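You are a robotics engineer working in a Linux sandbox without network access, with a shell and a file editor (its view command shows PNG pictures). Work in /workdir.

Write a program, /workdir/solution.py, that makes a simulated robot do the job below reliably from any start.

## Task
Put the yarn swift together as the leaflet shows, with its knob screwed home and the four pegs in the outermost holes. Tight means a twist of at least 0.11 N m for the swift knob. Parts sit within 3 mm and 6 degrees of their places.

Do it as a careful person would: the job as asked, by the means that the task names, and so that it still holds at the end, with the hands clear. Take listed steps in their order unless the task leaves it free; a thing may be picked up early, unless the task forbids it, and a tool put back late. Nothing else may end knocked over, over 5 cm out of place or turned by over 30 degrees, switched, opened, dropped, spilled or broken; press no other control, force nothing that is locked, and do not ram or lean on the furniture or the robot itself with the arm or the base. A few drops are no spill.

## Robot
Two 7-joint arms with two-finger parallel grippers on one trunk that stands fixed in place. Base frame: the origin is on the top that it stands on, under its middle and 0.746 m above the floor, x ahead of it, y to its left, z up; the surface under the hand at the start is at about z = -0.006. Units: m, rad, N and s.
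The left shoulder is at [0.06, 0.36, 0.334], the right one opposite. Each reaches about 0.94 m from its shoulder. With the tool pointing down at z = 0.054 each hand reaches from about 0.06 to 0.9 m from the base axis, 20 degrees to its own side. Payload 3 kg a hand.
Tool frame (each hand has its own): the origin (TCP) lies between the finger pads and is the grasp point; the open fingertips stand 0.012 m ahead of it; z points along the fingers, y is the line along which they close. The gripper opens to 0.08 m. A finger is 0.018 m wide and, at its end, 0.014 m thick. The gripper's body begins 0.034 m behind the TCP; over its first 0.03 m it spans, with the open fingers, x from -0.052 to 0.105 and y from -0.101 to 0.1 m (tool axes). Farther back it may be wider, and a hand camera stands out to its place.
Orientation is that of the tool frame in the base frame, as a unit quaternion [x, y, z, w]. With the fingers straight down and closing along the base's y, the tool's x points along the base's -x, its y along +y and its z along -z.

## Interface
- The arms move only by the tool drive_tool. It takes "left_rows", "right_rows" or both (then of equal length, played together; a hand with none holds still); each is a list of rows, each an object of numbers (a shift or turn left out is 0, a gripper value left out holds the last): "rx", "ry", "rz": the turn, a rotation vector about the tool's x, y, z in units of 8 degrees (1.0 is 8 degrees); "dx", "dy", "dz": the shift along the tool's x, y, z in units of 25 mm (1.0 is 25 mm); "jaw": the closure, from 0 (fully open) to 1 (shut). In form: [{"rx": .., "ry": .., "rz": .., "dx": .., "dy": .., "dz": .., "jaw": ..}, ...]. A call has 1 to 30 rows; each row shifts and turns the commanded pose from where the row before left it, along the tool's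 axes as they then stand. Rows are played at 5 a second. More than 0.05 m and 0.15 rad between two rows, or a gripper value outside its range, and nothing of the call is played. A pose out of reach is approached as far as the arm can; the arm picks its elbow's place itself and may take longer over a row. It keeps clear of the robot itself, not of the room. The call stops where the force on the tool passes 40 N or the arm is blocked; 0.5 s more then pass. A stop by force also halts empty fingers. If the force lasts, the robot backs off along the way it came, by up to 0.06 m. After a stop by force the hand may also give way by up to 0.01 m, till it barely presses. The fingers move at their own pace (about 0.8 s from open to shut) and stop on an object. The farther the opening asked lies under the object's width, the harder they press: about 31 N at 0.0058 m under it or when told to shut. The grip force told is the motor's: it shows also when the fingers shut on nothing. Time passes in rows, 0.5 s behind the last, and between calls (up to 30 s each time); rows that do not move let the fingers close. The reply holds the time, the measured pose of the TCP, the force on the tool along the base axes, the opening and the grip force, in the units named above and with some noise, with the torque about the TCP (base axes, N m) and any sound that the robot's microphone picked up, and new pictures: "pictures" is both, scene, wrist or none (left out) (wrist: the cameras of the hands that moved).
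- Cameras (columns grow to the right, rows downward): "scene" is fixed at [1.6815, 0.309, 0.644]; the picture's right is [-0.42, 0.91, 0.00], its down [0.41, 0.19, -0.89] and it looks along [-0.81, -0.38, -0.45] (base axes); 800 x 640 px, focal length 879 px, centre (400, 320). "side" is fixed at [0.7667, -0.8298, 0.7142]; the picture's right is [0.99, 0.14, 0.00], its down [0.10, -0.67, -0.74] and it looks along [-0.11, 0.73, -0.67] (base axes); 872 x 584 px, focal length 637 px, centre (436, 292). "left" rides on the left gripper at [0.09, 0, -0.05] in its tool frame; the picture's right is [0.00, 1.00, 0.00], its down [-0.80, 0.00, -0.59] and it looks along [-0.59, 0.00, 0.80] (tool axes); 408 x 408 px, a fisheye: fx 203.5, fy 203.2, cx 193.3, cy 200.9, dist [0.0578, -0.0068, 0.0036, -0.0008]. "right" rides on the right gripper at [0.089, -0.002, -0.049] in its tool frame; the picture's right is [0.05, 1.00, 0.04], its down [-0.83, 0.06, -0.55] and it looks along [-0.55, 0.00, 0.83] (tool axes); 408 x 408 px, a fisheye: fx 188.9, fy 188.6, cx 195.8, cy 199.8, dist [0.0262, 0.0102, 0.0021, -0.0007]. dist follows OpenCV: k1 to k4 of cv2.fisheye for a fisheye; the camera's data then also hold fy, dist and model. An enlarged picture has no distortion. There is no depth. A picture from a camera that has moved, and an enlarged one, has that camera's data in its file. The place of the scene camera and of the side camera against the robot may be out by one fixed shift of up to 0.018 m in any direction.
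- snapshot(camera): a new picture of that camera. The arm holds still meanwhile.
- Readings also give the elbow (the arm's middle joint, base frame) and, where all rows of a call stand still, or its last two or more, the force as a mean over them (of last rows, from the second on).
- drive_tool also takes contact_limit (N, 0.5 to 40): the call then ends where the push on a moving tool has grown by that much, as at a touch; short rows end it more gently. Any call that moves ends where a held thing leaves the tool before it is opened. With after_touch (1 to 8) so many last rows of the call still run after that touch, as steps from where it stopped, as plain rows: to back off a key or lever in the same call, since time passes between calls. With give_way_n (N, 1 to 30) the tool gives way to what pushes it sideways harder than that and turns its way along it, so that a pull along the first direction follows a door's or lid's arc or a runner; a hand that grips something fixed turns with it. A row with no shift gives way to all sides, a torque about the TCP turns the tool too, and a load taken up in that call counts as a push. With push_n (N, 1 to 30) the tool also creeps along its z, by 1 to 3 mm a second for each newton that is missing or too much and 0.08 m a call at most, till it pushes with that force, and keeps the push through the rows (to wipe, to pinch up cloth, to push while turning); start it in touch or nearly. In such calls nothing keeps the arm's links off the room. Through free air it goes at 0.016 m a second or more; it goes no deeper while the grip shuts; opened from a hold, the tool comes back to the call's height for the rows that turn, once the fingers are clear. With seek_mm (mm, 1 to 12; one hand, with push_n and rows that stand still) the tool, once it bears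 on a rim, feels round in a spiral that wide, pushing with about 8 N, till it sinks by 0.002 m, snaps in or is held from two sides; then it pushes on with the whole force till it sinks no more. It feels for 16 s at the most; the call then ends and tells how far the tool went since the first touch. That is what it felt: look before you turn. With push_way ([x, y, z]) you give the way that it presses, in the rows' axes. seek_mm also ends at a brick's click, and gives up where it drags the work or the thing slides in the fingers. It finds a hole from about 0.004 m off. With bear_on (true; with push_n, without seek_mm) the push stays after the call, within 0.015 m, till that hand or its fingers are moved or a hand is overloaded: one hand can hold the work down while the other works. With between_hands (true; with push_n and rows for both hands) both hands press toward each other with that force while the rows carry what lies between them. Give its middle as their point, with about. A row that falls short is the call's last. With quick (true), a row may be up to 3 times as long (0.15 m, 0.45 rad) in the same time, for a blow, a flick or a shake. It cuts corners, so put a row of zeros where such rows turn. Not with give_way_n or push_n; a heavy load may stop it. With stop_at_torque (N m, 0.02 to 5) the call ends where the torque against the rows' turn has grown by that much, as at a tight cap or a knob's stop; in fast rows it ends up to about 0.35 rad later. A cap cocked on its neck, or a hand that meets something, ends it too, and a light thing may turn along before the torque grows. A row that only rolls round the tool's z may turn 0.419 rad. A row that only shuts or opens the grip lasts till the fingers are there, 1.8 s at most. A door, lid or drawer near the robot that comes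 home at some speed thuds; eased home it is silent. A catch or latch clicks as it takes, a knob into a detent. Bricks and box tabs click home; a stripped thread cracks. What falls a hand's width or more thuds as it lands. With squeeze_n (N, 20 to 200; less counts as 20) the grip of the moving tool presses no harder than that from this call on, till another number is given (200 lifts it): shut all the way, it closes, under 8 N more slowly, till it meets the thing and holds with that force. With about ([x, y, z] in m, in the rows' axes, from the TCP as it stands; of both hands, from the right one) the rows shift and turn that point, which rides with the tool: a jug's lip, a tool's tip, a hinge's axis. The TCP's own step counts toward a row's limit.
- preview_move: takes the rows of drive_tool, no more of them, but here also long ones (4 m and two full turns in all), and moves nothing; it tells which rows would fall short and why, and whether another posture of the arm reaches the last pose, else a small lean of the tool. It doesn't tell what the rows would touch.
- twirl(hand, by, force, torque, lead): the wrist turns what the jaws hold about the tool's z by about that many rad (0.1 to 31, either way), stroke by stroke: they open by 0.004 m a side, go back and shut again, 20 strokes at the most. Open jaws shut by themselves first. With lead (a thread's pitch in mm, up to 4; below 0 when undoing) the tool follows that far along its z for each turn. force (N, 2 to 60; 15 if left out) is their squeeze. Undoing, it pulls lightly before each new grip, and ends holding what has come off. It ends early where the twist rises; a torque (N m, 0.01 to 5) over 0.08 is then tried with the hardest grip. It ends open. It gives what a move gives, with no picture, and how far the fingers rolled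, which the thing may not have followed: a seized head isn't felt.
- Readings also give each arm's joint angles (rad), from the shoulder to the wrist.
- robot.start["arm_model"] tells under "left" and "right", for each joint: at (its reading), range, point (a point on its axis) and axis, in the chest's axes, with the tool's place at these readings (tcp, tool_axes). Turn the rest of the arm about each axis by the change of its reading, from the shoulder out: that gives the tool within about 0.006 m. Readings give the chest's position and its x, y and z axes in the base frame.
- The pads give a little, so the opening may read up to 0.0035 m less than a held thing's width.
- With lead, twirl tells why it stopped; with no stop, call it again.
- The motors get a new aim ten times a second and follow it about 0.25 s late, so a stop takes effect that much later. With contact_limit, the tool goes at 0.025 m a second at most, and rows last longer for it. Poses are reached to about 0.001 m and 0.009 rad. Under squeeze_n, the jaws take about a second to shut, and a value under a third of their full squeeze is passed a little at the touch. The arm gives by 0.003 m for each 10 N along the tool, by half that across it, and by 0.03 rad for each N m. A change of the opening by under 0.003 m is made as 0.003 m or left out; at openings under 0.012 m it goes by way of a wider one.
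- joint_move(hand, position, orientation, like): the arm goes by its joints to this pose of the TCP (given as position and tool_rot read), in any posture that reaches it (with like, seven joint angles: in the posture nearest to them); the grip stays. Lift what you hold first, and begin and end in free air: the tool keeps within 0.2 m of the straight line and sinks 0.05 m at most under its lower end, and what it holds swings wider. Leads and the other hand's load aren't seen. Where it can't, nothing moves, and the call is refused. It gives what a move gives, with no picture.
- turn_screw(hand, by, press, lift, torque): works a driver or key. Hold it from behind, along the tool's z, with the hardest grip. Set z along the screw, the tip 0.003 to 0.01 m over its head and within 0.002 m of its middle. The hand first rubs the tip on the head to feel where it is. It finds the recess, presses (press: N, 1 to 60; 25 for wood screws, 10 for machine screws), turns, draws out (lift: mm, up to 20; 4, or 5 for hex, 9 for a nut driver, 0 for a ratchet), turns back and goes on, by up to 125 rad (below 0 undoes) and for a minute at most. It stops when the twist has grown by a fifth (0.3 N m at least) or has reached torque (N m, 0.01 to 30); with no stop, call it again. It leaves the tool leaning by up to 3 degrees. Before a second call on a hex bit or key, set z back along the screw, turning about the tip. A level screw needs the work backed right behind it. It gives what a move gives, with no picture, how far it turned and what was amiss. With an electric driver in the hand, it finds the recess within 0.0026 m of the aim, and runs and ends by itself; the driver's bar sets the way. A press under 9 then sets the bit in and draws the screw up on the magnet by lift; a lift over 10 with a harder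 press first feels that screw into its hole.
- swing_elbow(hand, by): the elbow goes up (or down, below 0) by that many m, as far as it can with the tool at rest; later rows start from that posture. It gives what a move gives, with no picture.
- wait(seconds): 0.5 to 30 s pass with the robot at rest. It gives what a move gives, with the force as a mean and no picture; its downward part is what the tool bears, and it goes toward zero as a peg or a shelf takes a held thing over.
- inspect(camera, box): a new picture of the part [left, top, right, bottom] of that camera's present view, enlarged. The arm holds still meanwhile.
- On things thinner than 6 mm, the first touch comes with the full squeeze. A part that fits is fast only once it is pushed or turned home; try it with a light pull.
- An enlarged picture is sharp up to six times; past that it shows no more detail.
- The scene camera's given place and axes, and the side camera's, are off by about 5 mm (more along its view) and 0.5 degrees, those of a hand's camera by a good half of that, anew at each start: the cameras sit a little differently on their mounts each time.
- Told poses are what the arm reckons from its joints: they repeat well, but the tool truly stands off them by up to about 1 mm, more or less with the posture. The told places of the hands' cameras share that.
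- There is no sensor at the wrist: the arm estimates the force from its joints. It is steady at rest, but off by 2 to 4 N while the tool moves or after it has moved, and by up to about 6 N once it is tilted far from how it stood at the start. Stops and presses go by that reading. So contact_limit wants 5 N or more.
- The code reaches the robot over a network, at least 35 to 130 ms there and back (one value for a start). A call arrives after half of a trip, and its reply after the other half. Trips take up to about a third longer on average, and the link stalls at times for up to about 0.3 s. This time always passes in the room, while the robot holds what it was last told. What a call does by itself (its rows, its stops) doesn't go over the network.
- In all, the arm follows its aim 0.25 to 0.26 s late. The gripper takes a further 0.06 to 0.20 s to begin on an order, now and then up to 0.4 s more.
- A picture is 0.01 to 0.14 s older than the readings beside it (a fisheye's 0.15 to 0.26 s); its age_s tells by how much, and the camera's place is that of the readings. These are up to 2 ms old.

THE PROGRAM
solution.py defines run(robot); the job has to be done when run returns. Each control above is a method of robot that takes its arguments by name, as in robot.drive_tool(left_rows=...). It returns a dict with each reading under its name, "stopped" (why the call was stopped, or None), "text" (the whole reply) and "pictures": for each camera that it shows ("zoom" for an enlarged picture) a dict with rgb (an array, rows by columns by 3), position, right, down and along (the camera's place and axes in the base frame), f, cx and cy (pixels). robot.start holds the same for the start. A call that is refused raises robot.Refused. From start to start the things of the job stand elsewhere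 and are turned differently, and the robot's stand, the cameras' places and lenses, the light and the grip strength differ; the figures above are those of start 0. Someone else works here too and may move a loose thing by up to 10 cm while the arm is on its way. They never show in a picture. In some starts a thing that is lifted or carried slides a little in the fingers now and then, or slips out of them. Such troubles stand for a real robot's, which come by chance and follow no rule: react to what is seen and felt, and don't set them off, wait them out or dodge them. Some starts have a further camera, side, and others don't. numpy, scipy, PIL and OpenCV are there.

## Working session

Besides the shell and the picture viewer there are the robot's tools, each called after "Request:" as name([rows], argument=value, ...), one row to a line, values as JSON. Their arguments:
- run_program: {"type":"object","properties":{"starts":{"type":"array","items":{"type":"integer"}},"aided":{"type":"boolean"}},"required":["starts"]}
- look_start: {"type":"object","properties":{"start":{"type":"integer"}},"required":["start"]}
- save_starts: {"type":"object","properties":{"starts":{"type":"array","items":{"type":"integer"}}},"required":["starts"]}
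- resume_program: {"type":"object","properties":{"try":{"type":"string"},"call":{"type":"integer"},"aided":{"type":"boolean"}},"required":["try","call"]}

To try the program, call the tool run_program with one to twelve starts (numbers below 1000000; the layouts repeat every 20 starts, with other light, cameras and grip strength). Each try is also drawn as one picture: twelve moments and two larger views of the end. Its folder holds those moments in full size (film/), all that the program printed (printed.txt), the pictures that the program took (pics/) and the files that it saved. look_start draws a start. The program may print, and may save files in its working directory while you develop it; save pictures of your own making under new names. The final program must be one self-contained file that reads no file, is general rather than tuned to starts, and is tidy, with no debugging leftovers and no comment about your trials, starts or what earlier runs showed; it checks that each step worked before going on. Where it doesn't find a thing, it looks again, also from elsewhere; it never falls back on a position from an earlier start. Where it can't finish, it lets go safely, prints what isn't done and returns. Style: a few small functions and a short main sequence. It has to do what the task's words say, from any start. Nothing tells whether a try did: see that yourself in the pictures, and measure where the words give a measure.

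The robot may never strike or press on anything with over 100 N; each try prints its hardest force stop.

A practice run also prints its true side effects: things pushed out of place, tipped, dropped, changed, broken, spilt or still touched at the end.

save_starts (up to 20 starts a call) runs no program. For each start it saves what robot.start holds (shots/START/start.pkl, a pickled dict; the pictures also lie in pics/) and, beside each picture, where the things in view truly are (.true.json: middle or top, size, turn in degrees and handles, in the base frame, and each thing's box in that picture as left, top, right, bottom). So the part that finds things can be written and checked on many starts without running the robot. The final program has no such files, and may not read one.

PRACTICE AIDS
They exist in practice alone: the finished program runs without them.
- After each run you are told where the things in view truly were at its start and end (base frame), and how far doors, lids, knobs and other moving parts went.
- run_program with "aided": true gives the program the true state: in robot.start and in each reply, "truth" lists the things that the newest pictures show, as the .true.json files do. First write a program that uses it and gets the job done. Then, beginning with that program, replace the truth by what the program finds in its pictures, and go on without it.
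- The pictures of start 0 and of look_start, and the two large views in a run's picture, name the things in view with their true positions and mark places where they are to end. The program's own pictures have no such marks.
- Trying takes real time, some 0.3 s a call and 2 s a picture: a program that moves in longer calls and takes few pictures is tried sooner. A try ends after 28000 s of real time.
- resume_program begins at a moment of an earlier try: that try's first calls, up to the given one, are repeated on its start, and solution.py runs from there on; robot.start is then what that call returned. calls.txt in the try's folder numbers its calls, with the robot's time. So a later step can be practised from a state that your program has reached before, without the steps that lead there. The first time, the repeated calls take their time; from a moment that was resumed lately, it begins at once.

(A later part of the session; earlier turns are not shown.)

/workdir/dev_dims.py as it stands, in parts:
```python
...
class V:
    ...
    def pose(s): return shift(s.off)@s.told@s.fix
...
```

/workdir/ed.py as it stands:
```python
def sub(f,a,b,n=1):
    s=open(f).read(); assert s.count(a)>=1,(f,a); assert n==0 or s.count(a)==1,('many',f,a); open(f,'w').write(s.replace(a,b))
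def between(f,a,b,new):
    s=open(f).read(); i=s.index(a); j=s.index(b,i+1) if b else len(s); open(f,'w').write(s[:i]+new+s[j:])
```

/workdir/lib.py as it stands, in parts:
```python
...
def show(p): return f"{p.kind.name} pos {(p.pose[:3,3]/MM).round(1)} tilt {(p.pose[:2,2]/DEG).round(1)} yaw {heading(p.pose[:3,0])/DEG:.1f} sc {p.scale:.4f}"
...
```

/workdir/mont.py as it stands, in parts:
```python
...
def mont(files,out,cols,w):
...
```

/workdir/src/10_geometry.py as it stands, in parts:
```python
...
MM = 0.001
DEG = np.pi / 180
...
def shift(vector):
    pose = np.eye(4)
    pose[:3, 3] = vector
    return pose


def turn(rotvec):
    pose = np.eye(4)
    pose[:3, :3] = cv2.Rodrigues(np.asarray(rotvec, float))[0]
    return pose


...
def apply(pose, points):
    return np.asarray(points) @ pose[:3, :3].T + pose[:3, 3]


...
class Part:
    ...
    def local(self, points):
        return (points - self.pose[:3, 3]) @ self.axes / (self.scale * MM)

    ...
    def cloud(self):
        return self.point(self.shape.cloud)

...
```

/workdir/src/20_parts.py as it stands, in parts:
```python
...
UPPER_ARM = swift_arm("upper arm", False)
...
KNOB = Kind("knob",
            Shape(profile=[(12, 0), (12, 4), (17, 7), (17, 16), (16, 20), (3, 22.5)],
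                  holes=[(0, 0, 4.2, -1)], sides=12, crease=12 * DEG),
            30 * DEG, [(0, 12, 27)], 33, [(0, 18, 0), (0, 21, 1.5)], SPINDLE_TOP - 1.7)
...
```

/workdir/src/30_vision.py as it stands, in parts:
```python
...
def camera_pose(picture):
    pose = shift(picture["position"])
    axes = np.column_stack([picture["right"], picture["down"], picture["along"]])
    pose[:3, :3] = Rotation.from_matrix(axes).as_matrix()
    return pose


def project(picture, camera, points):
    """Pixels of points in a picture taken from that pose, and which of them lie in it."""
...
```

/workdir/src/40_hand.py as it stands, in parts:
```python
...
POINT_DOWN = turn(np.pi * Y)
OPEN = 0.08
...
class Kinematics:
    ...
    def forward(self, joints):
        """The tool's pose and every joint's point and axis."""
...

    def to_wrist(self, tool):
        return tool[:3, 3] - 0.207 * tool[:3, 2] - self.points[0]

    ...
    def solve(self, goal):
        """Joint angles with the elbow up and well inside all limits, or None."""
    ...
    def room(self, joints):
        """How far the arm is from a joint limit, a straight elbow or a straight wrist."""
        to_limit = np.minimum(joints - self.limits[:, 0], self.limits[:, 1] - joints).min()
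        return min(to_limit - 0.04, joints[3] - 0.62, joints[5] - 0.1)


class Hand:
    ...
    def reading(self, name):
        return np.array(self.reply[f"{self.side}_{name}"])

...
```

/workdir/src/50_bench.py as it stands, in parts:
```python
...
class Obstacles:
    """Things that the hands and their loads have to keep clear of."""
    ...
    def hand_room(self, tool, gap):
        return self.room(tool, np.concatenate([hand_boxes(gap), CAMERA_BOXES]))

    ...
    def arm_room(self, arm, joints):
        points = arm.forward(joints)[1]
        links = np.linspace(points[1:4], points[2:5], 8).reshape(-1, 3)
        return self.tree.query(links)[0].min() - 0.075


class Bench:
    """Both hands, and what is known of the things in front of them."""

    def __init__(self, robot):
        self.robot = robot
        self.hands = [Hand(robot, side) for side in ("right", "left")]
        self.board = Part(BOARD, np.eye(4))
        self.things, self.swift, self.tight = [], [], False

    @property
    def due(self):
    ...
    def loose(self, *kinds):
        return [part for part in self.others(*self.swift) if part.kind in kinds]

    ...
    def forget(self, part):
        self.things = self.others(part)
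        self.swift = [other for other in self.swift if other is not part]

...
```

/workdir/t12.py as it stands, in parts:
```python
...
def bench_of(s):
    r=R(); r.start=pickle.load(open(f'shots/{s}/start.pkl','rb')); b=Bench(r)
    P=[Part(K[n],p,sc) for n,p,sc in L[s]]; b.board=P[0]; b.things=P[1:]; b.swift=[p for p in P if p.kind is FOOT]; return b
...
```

```bash
cd /workdir; rm -rf runs/025_start1/pics; cat > /tmp/t.py <<'E'
import sys; sys.path.insert(0,'/workdir'); sys.argv=sys.argv[:1]
from t12 import *
b=bench_of(1); bar=b.loose(UPPER_ARM)[0]; print(show(bar)); b.board.pose[2,3]=0
b.forget(b.loose(KNOB)[0])
obstacles=b.obstacles(bar); hand=b.hands[1]; alone=Obstacles(b.board,[bar])
for x,yaw,pitch in itertools.product((100,112),(35,40,45),range(25,51,5)):
    tool=bar.pose@shift(np.array([x,0,18])*MM)@turn(yaw*DEG*Z)@turn(pitch*DEG*Y)@POINT_DOWN
    d=-X
    q=hand.arm.solve(tool)
    tips=bar.local(apply(tool,np.array([[a,s*40,12] for s in (-1,1) for a in (-9,9)])*MM)).round()[:2]
    if q is not None:
        P=hand.arm.forward(q)[1]; links=np.linspace(P[1:4],P[2:5],8).reshape(-1,3); dd,ii=obstacles.tree.query(links); k=dd.argmin()
        print(x,yaw,pitch,round(hand.arm.room(q),2),round(alone.hand_room(tool,OPEN)/MM,1),[round(obstacles.hand_room(shift(p*d)@tool,OPEN)/MM) for p in np.arange(0,0.061,0.01)],[round(obstacles.arm_room(hand.arm,j)/MM) for p in (0,0.02,0.04) if (j:=hand.arm.solve(shift(p*d)@tool)) is not None],tips.tolist(),(links[k]/MM).round(),(obstacles.cloud[ii[k]]/MM).round())
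E
python /tmp/t.py; grep -B9 -A3 'no clear way' runs/025_start4/printed.txt | cut -c1-200; grep -B8 -A2 'met something' runs/025_start1/printed.txt | cut -c1-200; grep -m3 'TRUTH cross' runs/025_start1/printed.txt;  grep -B7 -A7 'fingers missed' runs/025_start14/printed.txt | cut -c1-200
```

```text
upper arm pos [907.5 101.    0.2] tilt [-0.3 -0.3] yaw 89.6 sc 0.9850
100 35 45 0.03 4.3 [39, 34, 31, 22, 14, 6, 0] [8, 8, 9] [[123.0, -35.0, 3.0], [112.0, -42.0, 16.0]] [750. 274. 161.] [706. 250.  94.]
100 35 50 0.07 3.2 [29, 23, 21, 21, 14, 6, 0] [5, 6, 7] [[122.0, -35.0, 3.0], [112.0, -42.0, 17.0]] [748. 277. 157.] [706. 250.  94.]
100 40 40 0.08 7.6 [39, 30, 21, 13, 5, 0, 0] [6, 6, 8] [[127.0, -32.0, 3.0], [116.0, -41.0, 15.0]] [747. 260. 163.] [706. 250.  94.]
100 40 45 0.13 6.9 [37, 30, 22, 13, 5, 0, 0] [1, 3, 6] [[126.0, -32.0, 3.0], [116.0, -41.0, 16.0]] [743. 261. 160.] [706. 250.  94.]
100 40 50 0.15 3.7 [27, 22, 21, 14, 5, 0, 0] [-2, 1, 5] [[125.0, -33.0, 3.0], [116.0, -41.0, 17.0]] [742. 263. 157.] [706. 250.  94.]
100 45 35 0.0 5.3 [39, 30, 21, 13, 6, 0, 0] [6, 5, 7] [[131.0, -28.0, 3.0], [120.0, -39.0, 14.0]] [745. 252. 165.] [706. 250.  94.]
100 45 40 0.16 4.4 [33, 23, 13, 3, 0, 0, 0] [0, 1, 5] [[130.0, -29.0, 3.0], [120.0, -39.0, 15.0]] [740. 249. 160.] [706. 250.  94.]
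100 45 45 0.19 3.6 [31, 21, 12, 4, 0, 0, 0] [-4, 0, 5] [[129.0, -30.0, 3.0], [120.0, -39.0, 16.0]] [738. 248. 157.] [706. 250.  94.]
100 45 50 0.2 3.0 [27, 19, 11, 3, 0, 0, 0] [-7, -2, 4] [[128.0, -31.0, 3.0], [119.0, -39.0, 17.0]] [736. 249. 156.] [706. 250.  94.]
112 35 45 0.05 7.1 [40, 35, 34, 26, 18, 9, 2] [13, 12, 13] [[135.0, -35.0, 3.0], [125.0, -42.0, 16.0]] [751. 285. 162.] [706. 250.  94.]
112 35 50 0.09 3.8 [31, 26, 23, 23, 14, 5, 0] [11, 10, 12] [[134.0, -35.0, 3.0], [125.0, -42.0, 17.0]] [749. 288. 158.] [706. 250.  94.]
112 40 35 0.02 8.0 [47, 38, 29, 21, 13, 5, 0] [16, 12, 12] [[140.0, -31.0, 3.0], [129.0, -40.0, 14.0]] [752. 271. 169.] [706. 250.  94.]
112 40 40 0.11 7.2 [44, 36, 28, 21, 13, 5, 0] [9, 8, 10] [[139.0, -32.0, 3.0], [128.0, -41.0, 15.0]] [747. 271. 165.] [706. 250.  94.]
112 40 45 0.15 6.6 [36, 33, 28, 21, 13, 5, 0] [5, 5, 8] [[138.0, -32.0, 3.0], [128.0, -41.0, 16.0]] [744. 271. 161.] [706. 250.  94.]
112 40 50 0.17 3.7 [26, 21, 21, 21, 13, 5, 0] [2, 4, 7] [[137.0, -33.0, 3.0], [128.0, -41.0, 17.0]] [743. 274. 158.] [706. 250.  94.]
112 45 35 0.03 5.1 [40, 31, 22, 13, 4, 0, 0] [8, 6, 7] [[143.0, -28.0, 3.0], [132.0, -39.0, 14.0]] [746. 262. 166.] [706. 250.  94.]
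112 45 40 0.18 4.5 [34, 25, 16, 8, 1, 0, 0] [2, 2, 6] [[142.0, -29.0, 3.0], [132.0, -39.0, 15.0]] [741. 260. 162.] [706. 250.  94.]
112 45 45 0.21 3.8 [34, 25, 16, 8, 1, 0, 0] [-2, 1, 6] [[141.0, -30.0, 3.0], [132.0, -39.0, 16.0]] [738. 259. 159.] [706. 250.  94.]
112 45 50 0.22 3.2 [25, 21, 17, 10, 1, 0, 0] [-4, 0, 5] [[140.0, -31.0, 3.0], [132.0, -39.0, 17.0]] [737. 260. 157.] [706. 250.  94.]
>> twist_knob
  t687.8 gap 0.0 -> 30.7 grip 43.2 F [ 0.5 -1.6 -0.6] 
  t694.0 gap 43.1 -> 43.3 grip 0.1 F [0.6 0.  0.1] 
<< twist_knob 0.37 cpu 0.0
  t695.0 gap 55.3 -> 55.1 grip 0.0 F [0.6 0.  0.1] 
  t696.6 drive left True [631. -67. 173.] d [ 0.2  0.6 -2.8] r [ 0.    0.   -0.41] F [-0.2 -1.  -1.1] gap 55.1  
  #53 measure True 0.81 spindle foot [629.7 -63.5  -0.6] tilt [-0.  0.] yaw -125.3 d [ 0.65  1.15 -0.28] r [ 0.03  0.04 -2.6 ]
>> transfer peg
>> approach peg
Looking again, as there is no clear way for the left hand.
  t703.0 gap 67.1 -> 67.3 grip 0.0 F [-0.4 -1.1 -1. ] 
  t705.5 drive left True [631. -67. 283.] d [-1.12  0.16 -2.4 ] r [ 0.    0.   -0.41] F [ 0.5  0.  -1.2] gap 67.3  
TRUTH cross foot [0.63, -0.063, 0.011] -34.0 0
>> transfer cross foot
>> approach cross foot
  t151.4 jump right [ 512. -431.   87.] yaw 77 lean 16 gap 44.0 dq 0.02
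  #3 measure True 0.97 cross foot [ 526.4 -369.2   -8.8] tilt [-0.  -0.1] yaw -102.9 d [-0.17  0.08 -8.66] r [-1.02  0.41  0.13]
<< approach right 2.5 [63. -0. 19.] pitch 15 cpu 0.5
  t153.8 gap 48.6 -> 49.0 grip 0.0 F [ 2.3 -1.   0.1] 
  t154.5 drive right True [ 512. -431.   67.] d [ 0.1  -0.07  0.18] r [ 0.09 -0.07 -0.26] F [-0.2 -1.5  0.1] gap 49.0  
  t157.0 drive right False [ 512. -431.   17.] d [ 0.3  -0.27 13.08] r [ 0.02  0.02 -0.25] F [-0.2 -0.3  0.7] gap 49.0 stopped in row 9 (right hand): the force on the tool changed by as much as was as
Looking again, as the fingers met something beside the cross foot.
  t159.0 gap 61.0 -> 61.0 grip 0.0 F [-0.1 -0.2 -0.2] 
  t161.6 drive right True [ 513. -431.  140.] d [-0.7  0.6 -0.2] r [0. 0. 0.] F [ 2.  -1.2 -1.1] gap 61.0  
TRUTH cross foot [0.5, -0.451, 0.004] 77.0 0
TRUTH cross foot [0.733, -0.095, 0.012] -12.0 0
TRUTH cross foot [0.733, -0.095, 0.012] -12.0 0
  t126.9 jump right [ 594. -243.   83.] yaw 61 lean 0 gap 80.1 dq 0.01
  #0 measure True 0.97 lower arm [ 579.7 -269.    -1.6] tilt [ 0.1 -0.1] yaw 61.1 d [ 0.43 -0.27  0.04] r [0.11 0.11 0.03]
<< approach right 1.4 [30.  0. 14.] pitch 0 cpu 0.4
  t129.5 gap 40.8 -> 41.1 grip 0.0 F [ 1.3 -0.4 -0.5] 
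  t130.2 drive right True [ 594. -243.   63.] d [-0.57 -0.72  0.01] r [-0.13 -0.05 -0.15] F [ 0.2 -0.5  0.1] gap 41.1  
  t132.8 drive right True [ 594. -243.   13.] d [-0.67 -0.72 -0.39] r [-0.13 -0.05 -0.15] F [-1.8  0.   0.5] gap 41.1  
  t133.9 gap 0.0 -> 0.0 grip 18.2 F [-1.2 -0.2  1.6] 
Looking again, as the fingers missed the lower arm.
  t135.9 gap 12.0 -> 12.0 grip 0.0 F [-1.2 -0.2  1.7] 
  t139.2 drive right True [ 594. -243.  123.] d [-0.25  0.26  0.16] r [-0.1  -0.06 -0.13] F [-0.1 -1.3 -1.8] gap 12.0  
TRUTH cross foot [0.394, -0.165, 0.008] 75.0 5
TRUTH turned spacer [0.449, -0.296, 0.017] -131.0 0
TRUTH swift arm [0.603, -0.341, 0.007] -120.0 0
TRUTH swift arm [0.814, -0.008, 0.007] -128.0 180
TRUTH nylon ring [0.441, -0.403, 0.003] -165.0 0
```

```bash
cd /workdir && cat > /tmp/e.py <<'E'
import sys; sys.path.insert(0,'/workdir')
from ed import *
f='src/40_hand.py'
sub(f,'''    def to_wrist(self''','''    def skeleton(self, joints):
        """Points along the links, and along the motor that stands out to the left of the wrist."""
        _, points, axes = self.forward(joints)
        motor = points[5] + 0.065 * np.sign(self.axes[5, 1]) * axes[5]
        line = np.vstack([points[1:6], motor, points[3]])
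        return np.linspace(line[:-1], line[1:], 10).reshape(-1, 3)

    def to_wrist(self''')
f='src/50_bench.py'
between(f,'        points = arm.forward(joints)[1]','\n\nclass Bench','        return self.tree.query(arm.skeleton(joints))[0].min() - 0.055\n')
E
python /tmp/e.py; cat > /tmp/t.py <<'E'
import sys; sys.path.insert(0,'/workdir'); sys.argv=sys.argv[:1]
from t12 import *
b=bench_of(1); bar=b.loose(UPPER_ARM)[0]; print(show(bar)); b.board.pose[2,3]=0
b.forget(b.loose(KNOB)[0])
obstacles=b.obstacles(bar); hand=b.hands[1]; alone=Obstacles(b.board,[bar])
print(hand.arm.points.round(3)); print([h.arm.axes[5].round(2) for h in b.hands])
for x,yaw,pitch in itertools.product((112,120),(35,40,45),range(25,51,5)):
    tool=bar.pose@shift(np.array([x,0,18])*MM)@turn(yaw*DEG*Z)@turn(pitch*DEG*Y)@POINT_DOWN
    d=-X
    q=hand.arm.solve(tool)
    if q is not None:
        print(x,yaw,pitch,round(hand.arm.room(q),2),round(alone.hand_room(tool,OPEN)/MM,1),[round(obstacles.hand_room(shift(p*d)@tool,OPEN)/MM) for p in np.arange(0,0.061,0.01)],[round(obstacles.arm_room(hand.arm,j)/MM) for p in (0,0.02,0.04) if (j:=hand.arm.solve(shift(p*d)@tool)) is not None])
S=b.robot.start; ims=[]
for s,cam in ((1,'scene'),(1,'side'),(0,'scene'),(0,'side')):
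    b=bench_of(s); p=b.robot.start['pictures'][cam]; im=p['rgb'][...,::-1].copy(); C=camera_pose(p)
    for h in b.hands:
        P=h.arm.skeleton(h.reading('joint angles'))
        for u,x in zip(project(p,C,P)[0],P): cv2.circle(im,tuple(u.astype(int).tolist()),int(p['f']*0.055/max(0.1,(x-C[:3,3])@C[:3,2])),(0,0,255),1)
    ims.append(im)
mont(ims,'/tmp/a.png',2,600)
E
python /tmp/t.py
```

```text
upper arm pos [907.5 101.    0.2] tilt [-0.3 -0.3] yaw 89.6 sc 0.9850
[[0.06  0.36  0.334]
 [0.06  0.36  0.334]
 [0.152 0.323 0.634]
 [0.223 0.288 0.608]
 [0.562 0.122 0.501]
 [0.562 0.122 0.501]
 [0.641 0.083 0.394]]
[array([ 0.06,  1.  , -0.  ]), array([0.45, 0.9 , 0.  ])]
112 35 45 0.05 7.1 [40, 35, 34, 26, 18, 9, 2] [20, 10, 9]
112 35 50 0.09 3.8 [31, 26, 23, 23, 14, 5, 0] [13, 4, 5]
112 40 35 0.02 8.0 [47, 38, 29, 21, 13, 5, 0] [30, 19, 15]
112 40 40 0.11 7.2 [44, 36, 28, 21, 13, 5, 0] [17, 7, 6]
112 40 45 0.15 6.6 [36, 33, 28, 21, 13, 5, 0] [5, -2, 0]
112 40 50 0.17 3.7 [26, 21, 21, 21, 13, 5, 0] [-4, -9, -4]
112 45 35 0.03 5.1 [40, 31, 22, 13, 4, 0, 0] [20, 10, 8]
112 45 40 0.18 4.5 [34, 25, 16, 8, 1, 0, 0] [5, -3, -1]
112 45 45 0.21 3.8 [34, 25, 16, 8, 1, 0, 0] [-9, -14, -6]
112 45 50 0.22 3.2 [25, 21, 17, 10, 1, 0, 0] [-21, -21, -9]
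120 35 40 0.0 10.3 [51, 47, 37, 28, 18, 9, 1] [35, 24, 20]
120 35 45 0.06 7.5 [42, 38, 35, 25, 16, 6, 0] [26, 17, 15]
120 35 50 0.1 3.7 [35, 30, 28, 23, 14, 5, 0] [19, 11, 11]
120 40 35 0.04 8.0 [51, 42, 34, 26, 18, 10, 3] [34, 24, 19]
120 40 40 0.12 7.2 [47, 41, 34, 26, 18, 10, 3] [22, 13, 11]
120 40 45 0.16 6.7 [36, 33, 32, 26, 18, 10, 3] [11, 4, 5]
120 40 50 0.18 3.8 [26, 22, 21, 21, 14, 6, 0] [2, -3, 1]
120 45 35 0.05 5.1 [42, 33, 24, 15, 7, 0, 0] [24, 15, 12]
120 45 40 0.19 4.4 [37, 29, 21, 14, 7, 0, 0] [10, 2, 3]
120 45 45 0.22 3.6 [35, 29, 21, 14, 7, 0, 0] [-3, -8, -3]
120 45 50 0.23 3.1 [24, 21, 21, 14, 7, 0, 0] [-14, -15, -6]
```

View /tmp/a.png

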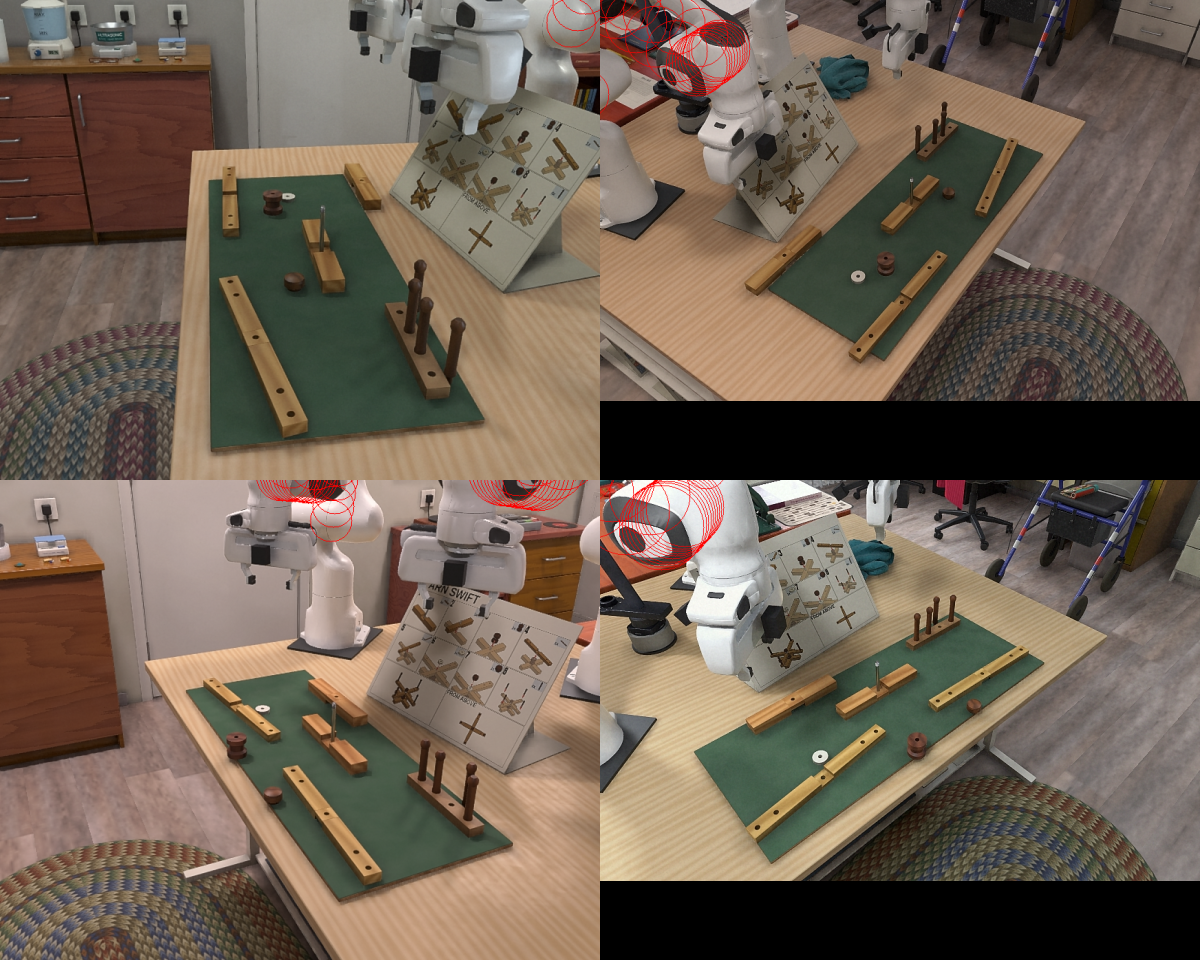

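```bash
cd /workdir && ls && wc -l src/*.py && cat src/10_geometry.py src/20_parts.py
```

```text
base0.py
build.py
cal3.pkl
dev_dims.py
ed.py
geom_old.py
kin0.py
layouts.pkl
lib.py
mont.py
o1.txt
o2.txt
par.sh
pics
pv.py
runs
shots
solution.py
src
start0
t1.py
t10.py
t11.py
t12.py
t13.py
t2.py
t3.py
t4.py
t5.py
t6.py
t7.py
t8.py
t9.py
tail_dev.py
tail_land.py
tail_log.py
tail_mech.py
tail_survey.py
truth.py
v
  227 src/10_geometry.py
   97 src/20_parts.py
  163 src/30_vision.py
  190 src/40_hand.py
  144 src/50_bench.py
  129 src/60_search.py
  183 src/65_look.py
  141 src/70_plan.py
  227 src/80_moves.py
  152 src/90_job.py
 1653 total
"""Assemble the yarn swift: feet, spacer, arms, ring, knob and four pegs.

Every part is found by fitting its edges to pictures of the hand cameras, is measured
again in the fingers, is lowered into place by touch and is then checked by sight.
"""
import itertools
from collections import namedtuple
from contextlib import suppress

import cv2
import numpy as np
from numpy.linalg import inv, norm
from scipy import fft, ndimage
from scipy.spatial import KDTree
from scipy.spatial.transform import Rotation

MM = 0.001
DEG = np.pi / 180
X, Y, Z = np.eye(3)
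RANDOM = np.random.default_rng(0)


# ---------------------------------------------------------------- poses (4 x 4 matrices)

def shift(vector):
    pose = np.eye(4)
    pose[:3, 3] = vector
    return pose


def turn(rotvec):
    pose = np.eye(4)
    pose[:3, :3] = cv2.Rodrigues(np.asarray(rotvec, float))[0]
    return pose


def turn_about(point, rotvec):
    return shift(point) @ turn(rotvec) @ shift(-np.asarray(point))


def above(pose, height):
    return shift(height * Z) @ pose


def distance(pose, other):
    return norm(pose[:3, 3] - other[:3, 3])


def rotvec_of(pose):
    return Rotation.from_matrix(pose[:3, :3]).as_rotvec()


def apply(pose, points):
    return np.asarray(points) @ pose[:3, :3].T + pose[:3, 3]


def unit(vectors):
    return vectors / (norm(vectors, axis=-1, keepdims=True) + 1e-12)


def swing(start, end):
    """The shortest rotation vector that takes one direction to another."""
    axis = np.cross(start, end)
    return unit(axis) * np.arctan2(norm(axis), np.dot(start, end))


def heading(vector):
    return np.arctan2(vector[1], vector[0])


def wrap(angle, period=2 * np.pi):
    return (angle + period / 2) % period - period / 2


# ---------------------------------------------------------------- shapes

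def edge_rows(points, tangents, faces_a, faces_b, sharp):
    """Edge samples: point, tangent, the normals of both faces and whether it is a crease."""
    columns = [np.broadcast_to(c, points.shape) for c in (points, tangents, faces_a, faces_b)]
    return np.column_stack(columns + [np.full(len(points), sharp)])


def line_edges(start, end, facing, count):
    points = np.linspace(start, end, count)
    return edge_rows(points, unit(points[1] - points[0]), facing, facing, True)


def box_edges(low, high):
    corners, axes = np.array([low, high], float), np.eye(3)
    for along, i, j in itertools.product(range(3), (0, 1), (0, 1)):
        a, b = (along + 1) % 3, (along + 2) % 3
        length = high[along] - low[along]
        count = int(1.7 * np.sqrt(length)) + 1
        steps = low[along] + length * (np.arange(count) + 0.5) / count
        points = np.outer(steps, axes[along]) + corners[i, a] * axes[a] + corners[j, b] * axes[b]
        yield edge_rows(points, axes[along], (2 * i - 1) * axes[a], (2 * j - 1) * axes[b], True)


def spokes(count, phase=0.0):
    angles = 2 * np.pi * (np.arange(count) + phase) / count
    return np.outer(np.cos(angles), X) + np.outer(np.sin(angles), Y)


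def hole_edges(x, z, radius, facing):
    out = spokes(20)
    return edge_rows(x * X + z * Z + radius * out, np.cross(Z, out), facing * Z, facing * Z, True)


def turned_edges(profile, sides, crease):
    """Edges of a body turned about z; the profile lists (radius, height) from below."""
    corner, facet = spokes(sides, -0.5), spokes(sides)
    flat = np.cos(np.pi / sides)
    below = np.broadcast_to(-Z, facet.shape)
    for (r, z), (r_next, z_next) in zip(profile, [*profile[1:], (0, profile[-1][1])]):
        above = unit((z_next - z) * facet + (r - r_next) * flat * Z)
        rim, rim_next = r * corner + z * Z, r_next * corner + z_next * Z
        sharp = above[0] @ below[0] < np.cos(crease)
        for share in (np.arange(48 // sides) + 0.5) / (48 // sides):
            points = rim + share * (np.roll(rim, -1, 0) - rim)
            yield edge_rows(points, np.cross(Z, facet), below, above, sharp)
        count = int(np.ceil(2.3 * np.sqrt(z_next - z)))
        for share in (np.arange(count) + 0.5) / max(count, 1):
            points = rim + share * (rim_next - rim)
            yield edge_rows(points, unit(rim_next - rim), np.roll(above, 1, 0), above, False)
        below = above


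def box_distance(points, boxes):
    """Distance from each point to the nearest of the boxes."""
    beyond = np.maximum(boxes[:, None, 0] - points, points - boxes[:, None, 1]).clip(0)
    return np.sqrt(np.einsum("bpk,bpk->bp", beyond, beyond).min(0, initial=np.inf))


def box_lattice(low, high, spacing):
    """Points all through a box, at most that far apart."""
    steps = [np.linspace(a, b, int((b - a) / spacing) + 2) for a, b in zip(low, high)]
    return np.stack(np.meshgrid(*steps), -1).reshape(-1, 3)


class Solid:
    """Boxes (low and high corner) and a turned profile, in mm."""

    def __init__(self, boxes=(), profile=()):
        self.boxes, self.profile = np.reshape(boxes, (-1, 2, 3)), np.reshape(profile, (-1, 2))

    def hides(self, points, eye, margin):
        """Whether the solid, grown by the margin, lies between each point and the eye."""
        rays = unit(eye - points) + 1e-9
        hidden = np.zeros(len(points), bool)

        def crossing(low, high):
            a, b = (low - margin - points) / rays, (high + margin - points) / rays
            return (np.minimum(a, b).max(1).clip(0),
                    np.minimum(np.maximum(a, b).min(1), norm(eye - points, axis=1)))

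        for box in self.boxes:
            hidden |= np.less(*crossing(*box))
        if len(self.profile):
            radii, heights = self.profile.T
            side = radii.max() * (X + Y)
            near, far = crossing(heights[0] * Z - side, heights[-1] * Z + side)
            met = near < far
            depths = np.linspace(near[met], far[met], 24)[..., None]
            x, y, z = np.moveaxis(points[met] + depths * rays[met], -1, 0)
            hidden[met] |= (np.hypot(x, y) < np.interp(z, heights, radii) + margin).any(0)
        return hidden


class Shape(Solid):
    """A solid with the edges that it shows, the mouths of its holes among them."""

    def __init__(self, boxes=(), profile=(), holes=(), lines=(), sides=48, crease=40 * DEG):
        super().__init__(boxes, [(r * np.cos(np.pi / sides), z) for r, z in profile])
        rows = [edge for box in boxes for edge in box_edges(*box)] + list(lines)
        rows += turned_edges(profile, sides, crease) if profile else []
        rows = np.vstack(rows)
        for side in (0.2, -0.2):
            beside = rows[:, :3] + side * (rows[:, 6:9] - rows[:, 9:12])
            rows = rows[box_distance(beside, self.boxes) > 0]
        rows = np.vstack([rows] + [hole_edges(*hole) for hole in holes])
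        self.points, self.tangents, self.faces_a, self.faces_b = np.hsplit(rows[:, :12], 4)
        self.sharp = rows[:, 12] > 0
        self.bounds = np.array([self.points.min(0), self.points.max(0)])
        self.size = norm(self.bounds[1] - self.bounds[0])
        thinned = self.points[np.unique(self.points // 5, axis=0, return_index=True)[1]]
        self.cloud = np.vstack([thinned] + [box_lattice(*box, self.size / 28) for box in boxes])


class Part:
    """A thing of some kind and size at a pose in the base frame."""

    def __init__(self, kind, pose, scale=1.0):
        self.kind, self.shape, self.pose, self.scale = kind, kind.shape, pose, scale

    def at(self, pose):
        return Part(self.kind, pose, self.scale)

    def point(self, local):
        return apply(self.pose, np.asarray(local) * self.scale * MM)

    def local(self, points):
        return (points - self.pose[:3, 3]) @ self.axes / (self.scale * MM)

    @property
    def axes(self):
        return self.pose[:3, :3]

    @property
    def centre(self):
        return self.point(self.shape.bounds.mean(0))

    @property
    def cloud(self):
        return self.point(self.shape.cloud)

    def hides(self, points, eye, margin):
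        return self.shape.hides(self.local(points), self.local(eye), margin)

    def outline(self, eye, others=()):
        """Indices of the edge samples that show as lines when seen from the eye."""
        shape = self.shape
        rays = unit(self.local(eye) - shape.points)
        a, b = (rays * shape.faces_a).sum(1), (rays * shape.faces_b).sum(1)
        seen = np.flatnonzero(np.where(shape.sharp, np.maximum(a, b) > 0.1, a * b < 0))
        for part, margin in [(self, -0.15)] + [(other, 0.3) for other in others]:
            seen = seen[~part.hides(self.point(shape.points[seen]), eye, margin)]
        return seen


# ---------------------------------------------------------------- the kit (mm at full size)

# period: the turn about z that leaves it alike (0: round); marks: (x, z, radius) of the
# spots that are enlarged to measure it; width and grips: the width between the fingers and
# the (x, z, cost) of grasp points; seat: its height in the swift; ledges: the heights above its
# seat at which it meets the spindle, a lap or a hole.
Kind = namedtuple("Kind", "name shape period marks width grips seat ledges",
                  defaults=(2 * np.pi, (), 0, (), 0, ()))
USUAL_SIZE = 0.965
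BEVEL = 0.08
SPINDLE_TOP = 101.4
KNOB_HOME = 91.5
OUTER_HOLE = 150


def lapped_bar(length, width, height, notch_up):
    """The three boxes of a bar with a half lap in its middle."""
    end, side, top, lap = length / 2 - BEVEL, width / 2 - BEVEL, height - BEVEL, width / 2 + 0.65
    low, high = (0, height / 2 - 0.25) if notch_up else (height / 2 + 0.25, top)
    return [((-end, -side, 0), (-lap, side, top)), ((lap, -side, 0), (end, side, top)),
            ((-lap, -side, low), (lap, side, high))]


def bar_grips(places, height):
    return [(side * x, height + 3 * high, (x / 80) ** 2 + 1.5 * high)
            for x in places for side in (-1, 1) for high in (0, 1)]


def swift_arm(name, notch_up):
    holes = [(x, z, 4.8, facing) for x in (-OUTER_HOLE, -110, 110, OUTER_HOLE)
             for z, facing in ((18, 1), (0, -1))]
    holes += [(0, 8.8, 4.8, 1), (0, 0, 4.8, -1)] if notch_up else [(0, 18, 4.8, 1), (0, 9.2, 4.8, -1)]
    return Kind(name, Shape(lapped_bar(330, 30, 18, notch_up), holes=holes), np.pi,
                [(0, 12, 36), (-125, 12, 48), (125, 12, 48)], 30, bar_grips((32, 50, 70, 90, 130), 15.5),
                64, [SPINDLE_TOP - 64] if notch_up else [SPINDLE_TOP - 73, 18, 9])


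FOOT = Kind("spindle foot",
            Shape(lapped_bar(220, 36, 24, True), [(4, 12), (4, SPINDLE_TOP - 1.8), (3, SPINDLE_TOP)]),
            np.pi, [(0, 96, 16), (0, 20, 100)])
CROSS = Kind("cross foot",
             Shape(lapped_bar(220, 36, 24, False), holes=[(0, 24, 4.75, 1), (0, 12.2, 4.75, -1)]),
             np.pi, [(0, 18, 38), (-95, 18, 38), (95, 18, 38)], 36,
             bar_grips((30, 64, 70, 85), 19), 0, [SPINDLE_TOP - 12, 24, 12])
SPACER = Kind("spacer",
              Shape(profile=[(20, 0), (20, 10), (15, 14), (15, 26), (20, 30), (20, 40)],
                    holes=[(0, 40, 4.5, 1), (0, 0, 4.5, -1)]),
              0, [(0, 22, 32)], 40, [(0, 43, 0), (0, 35, 1)], 24, [SPINDLE_TOP - 24])
LOWER_ARM = swift_arm("lower arm", True)
UPPER_ARM = swift_arm("upper arm", False)
RING = Kind("ring", Shape(profile=[(16, 0), (16, 8)], holes=[(0, 8, 4.5, 1), (0, 0, 4.5, -1)]),
            0, [(0, 4, 24)], 32, [(0, 14.5, 0), (0, 16, 1.5)], 82, [SPINDLE_TOP - 82])
KNOB = Kind("knob",
            Shape(profile=[(12, 0), (12, 4), (17, 7), (17, 16), (16, 20), (3, 22.5)],
                  holes=[(0, 0, 4.2, -1)], sides=12, crease=12 * DEG),
            30 * DEG, [(0, 12, 27)], 33, [(0, 18, 0), (0, 21, 1.5)], SPINDLE_TOP - 1.7)
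PEG = Kind("peg",
           Shape(profile=[(3, 0), (4.4, 2.4), (4.4, 16), (8, 16), (8, 20), (7, 24), (7, 82),
                          (9, 87), (9, 93), (5, 98)]),
           0, [(0, 52, 56), (0, 14, 22)], 14, [(0, 71, 0), (0, 60, 0.5), (0, 76, 0.7)], 66, [16])
RACK = Kind("peg rack", Shape([((-92.5, -15, 0), (92.5, 15, 18))]), np.pi)
BOARD = Kind("board", Shape([((-400, -160, -8), (400, 160, 0))]))
LEAFLET = Kind("leaflet", Shape([((-210, 0, 3), (210, 3, 302))]))
LEAFLET_LEAN = 30 * DEG
RACK_ON_BOARD = np.array([267.5, 115, 0])
STACK = (FOOT, CROSS, SPACER, LOWER_ARM, UPPER_ARM, RING, KNOB)
BARS = (FOOT, CROSS, LOWER_ARM, UPPER_ARM)


# ---------------------------------------------------------------- the hand (mm, tool frame)

FINGER_CORNER = np.array([9, 0, 12]) * MM
CAMERA_BOXES = [((68, -25, -95), (120, 25, -36)), ((30, -12, -115), (90, 12, -62))]


def hand_boxes(gap):
    """The hand without its camera, with the fingers that far apart."""
    y = gap / MM / 2
    finger = np.array([((-9, y, -7), (9, y + 14, 12)), ((-11, y + 4, -22), (11, y + 21, -7)),
                       ((-11, y + 10, -36), (11, y + 27, -22))])
    body = [((-25, -101, -60), (25, 101, -35)), ((-32, -104, -115), (32, 104, -60)),
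            ((-52, -18, -88), (-25, 18, -42)), ((-70, -50, -150), (50, 85, -115)),
            ((-50, -50, -290), (50, 50, -150))]
    return np.concatenate([finger, np.sort(finger * [1, -1, 1], axis=1), body])


def pad_edges():
    """The edges of the black pads of the open fingers, as their camera sees them."""
    near_top, near_end, far_top = np.array([(9, 49.4, -5.2), (9, 49.4, 10.05), (-8.6, 48, -5.2)])
    lines = [(near_top, near_end)] + [(c, c - 7 * Y) for c in (near_top, near_end, far_top)]
    for (start, end), mirror in itertools.product(lines, ([1, 1, 1], [1, -1, 1])):
        yield line_edges(start * mirror, end * mirror, X, 14)[2:-2]


PADS = Kind("finger pads", Shape(lines=pad_edges()))
```

```bash
cd /workdir && cat src/30_vision.py
```

```text
# ---------------------------------------------------------------- pictures and edge fitting

def camera_pose(picture):
    pose = shift(picture["position"])
    axes = np.column_stack([picture["right"], picture["down"], picture["along"]])
    pose[:3, :3] = Rotation.from_matrix(axes).as_matrix()
    return pose


def project(picture, camera, points):
    """Pixels of points in a picture taken from that pose, and which of them lie in it."""
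    x, y, z = np.moveaxis((points - camera[:3, 3]) @ camera[:3, :3], -1, 0)
    if picture.get("model") == "fisheye":
        radius = np.hypot(x, y) + 1e-9
        angle = np.arctan2(radius, z)
        gain = angle * np.polyval([*picture["dist"][::-1], 1], angle ** 2) / radius
        ahead = angle < 0.98
    else:
        gain, ahead = 1 / np.maximum(z, 1e-3), z > 0.01
    u = picture["f"] * gain * x + picture["cx"]
    v = picture.get("fy", picture["f"]) * gain * y + picture["cy"]
    rows, columns = picture["rgb"].shape[:2]
    inside = ahead & (u > 3) & (u < columns - 4) & (v > 3) & (v < rows - 4)
    return np.stack([u, v], -1), inside


class View:
    """A picture, the tool pose and camera mount that it was taken with, and what hid the view."""

    def __init__(self, picture, tool, mount, blockers=()):
        self.picture, self.tool, self.mount, self.blockers = picture, tool, mount, list(blockers)
        self.camera = tool @ mount
        self.image = cv2.GaussianBlur(picture["rgb"].astype(np.float32), (0, 0), 0.7)

    def colours(self, grid, camera=None):
        """The colours at a two-dimensional array of points, and which are in the picture."""
        pixels, inside = project(self.picture, self.camera if camera is None else camera, grid)
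        return cv2.remap(self.image, pixels.astype(np.float32), None, cv2.INTER_LINEAR,
                         borderMode=cv2.BORDER_REPLICATE), inside


Edges = namedtuple("Edges", "points across pixel offsets strengths")
Fit = namedtuple("Fit", "part support correction")


def find_edges(part, view, camera, others, span):
    """Search the picture across each visible edge sample; offsets are in m at the part."""
    eye = camera[:3, 3]
    seen = part.outline(eye, [*others, *view.blockers])
    seen = seen[project(view.picture, camera, part.point(part.shape.points[seen]))[1]]
    if len(seen) < 6:
        return None
    points = part.point(part.shape.points[seen])
    rays = unit(points - eye)
    across = unit(np.cross(rays, part.shape.tangents[seen] @ part.axes.T))
    ends = project(view.picture, camera, np.stack([points, points + MM * across]))[0]
    pixel = MM / norm(ends[1] - ends[0], axis=1, keepdims=True)
    step = np.maximum(span / 20, 0.6 * pixel)
    offsets = step * np.arange(-22, 23)
    line = points[:, None] + offsets[..., None] * across[:, None]
    aside = (np.cross(across, rays) * np.maximum(2 * pixel, step))[:, None]
    left, middle, right = (view.colours(line + side * aside, camera)[0] for side in (-1, 0, 1))
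    colour = (left + middle + right) / 3
    change = norm(colour[:, 2:] - colour[:, :-2], axis=2)
    before, here, after = change[:, :-2], change[:, 1:-1], change[:, 2:]
    peak = (here > before) & (here >= after)
    between = peak * 0.5 * (before - after) / np.minimum(before + after - 2 * here, -1e-6)
    slant = norm(left - right, axis=2)[:, 2:-2]
    contrast = (here - 0.5 * slant).clip(0) / (norm(colour[:, 2:-2], axis=2) + 40)
    strengths = peak * contrast ** 2 / (contrast ** 2 + 0.03 ** 2)
    best = np.argsort(-strengths, axis=1)[:, :5]
    return Edges(points, across, pixel, np.take_along_axis(offsets[:, 2:-2] + between * step, best, 1),
                 np.take_along_axis(strengths, best, 1))


def best_of_scatter(score, spread, rounds=5, count=200):
    """Maximise a score of many trials at once by sampling ever closer round the best."""
    best = np.zeros(len(spread))
    for _ in range(rounds):
        trials = np.vstack([best, best + spread * RANDOM.normal(size=(count, len(spread)))])
        elite = trials[np.argsort(-score(trials))[:count // 12]]
        best, spread = elite[0], 0.8 * elite.std(0)
    return best


def rough_step(slopes, edges, spread, width):
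    """The change of pose that lays most edge samples on edges, by a wide search."""
    def score(trials):
        moves = (slopes @ trials.T).astype(np.float32)
        miss = (edges.offsets.T[..., None].astype(np.float32) - moves) / np.float32(width)
        return (edges.strengths.T[..., None].astype(np.float32) / (1 + miss * miss)).max(0).sum(0)

    return best_of_scatter(score, spread)


def fine_step(slopes, edges, state, slack, step, span):
    """Weighted least squares onto the nearest edges, held back by the slack."""
    for share in (0.3, 0.25, 0.2, 0.15, 0.15):
        width = np.maximum(share * span, edges.pixel)
        miss = (edges.offsets - (slopes @ step)[:, None]) / width
        pulls = edges.strengths * np.exp(-0.5 * miss ** 2)
        total = pulls.sum(1) + 1e-9
        weights = 0.2 * total / (total + 0.3) / width[:, 0] ** 2
        step = np.linalg.solve((slopes.T * weights) @ slopes + np.diag(slack ** -2),
                               slopes.T @ (weights * (pulls * edges.offsets).sum(1) / total)
                               - state / slack ** 2)
    return step


def fit(part, views, others=(), shifts=4 * MM, turns=6 * DEG, stretch=0.0, mount=(0, 0)):
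    """Fit a part's edges to pictures; its support is the share of them that were found.

    The part may shift, turn and stretch, and the camera's mount shift and turn, by about the
    amounts given. Each posture of the arm is allowed a small error of its own.
    """
    views = [view for view in views if project(view.picture, view.camera, part.cloud)[1].any()]
    if not views:
        return Fit(part, 0.0, np.eye(4))
    postures = np.unique([next(i for i, other in enumerate(views)
                               if abs(other.tool - view.tool).max() < 0.004) for view in views],
                         return_inverse=True)[1]
    slack = 1e-9 + np.r_[shifts * np.ones(3), turns * np.array([1, 1, part.kind.period > 0]), stretch,
                         np.repeat(mount, 3), np.full(3 * postures.max() + 3, 0.3 * MM * (postures.max() > 0))]
    state, span = np.zeros(len(slack)), 2.5 * max(np.max(shifts), mount[0])
    while True:
        pose = shift(state[:3]) @ turn_about(part.centre, part.axes @ state[3:6]) @ part.pose
        moved = Part(part.kind, pose, part.scale * (1 + state[6]))
        correction = shift(state[7:10]) @ turn(state[10:13])
        slopes, found = [], []
        for view, posture in zip(views, postures):
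            camera = shift(state[13:].reshape(-1, 3)[posture]) @ view.tool @ correction @ view.mount
            edges = find_edges(moved, view, camera, others, span)
            if edges:
                found.append(edges)
                slopes.append(edge_slopes(moved, view, edges, np.eye(postures.max() + 1)[posture]))
        if not found:
            return Fit(part, 0.0, np.eye(4))
        slopes, edges = np.vstack(slopes), Edges(*map(np.vstack, zip(*found)))
        if span < max(0.5 * MM, 2 * np.median(edges.pixel)):
            met = (abs(edges.offsets) < 0.9 * edges.pixel + 0.15 * MM) & (edges.strengths > 0.2)
            return Fit(moved, met.any(1).sum() / (len(met) + 5), correction)
        step = np.zeros(len(slack))
        if span > 3 * MM:
            spread = np.minimum(slack, 0.25 * span / (slopes.std(0) + 1e-9))
            some = slice(None, None, len(slopes) // 250 + 1)
            step = rough_step(slopes[some], Edges(*(e[some] for e in edges)), spread, span / 6)
        state = state + fine_step(slopes, edges, state, slack, step, span)
        span *= 0.6


def best_fit(fits):
    return max(fits, key=lambda found: found.support)


def edge_slopes(part, view, edges, posture):
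    """How far each edge sample moves across itself for a change of each unknown of a fit."""
    points, across, axes = edges.points, edges.across, view.tool[:3, :3]
    return np.column_stack([across, np.cross(points - part.centre, across) @ part.axes,
                            ((points - part.pose[:3, 3]) * across).sum(1), -across @ axes,
                            -np.cross(points - view.tool[:3, 3], across) @ axes,
                            -np.kron(posture, across)])
```

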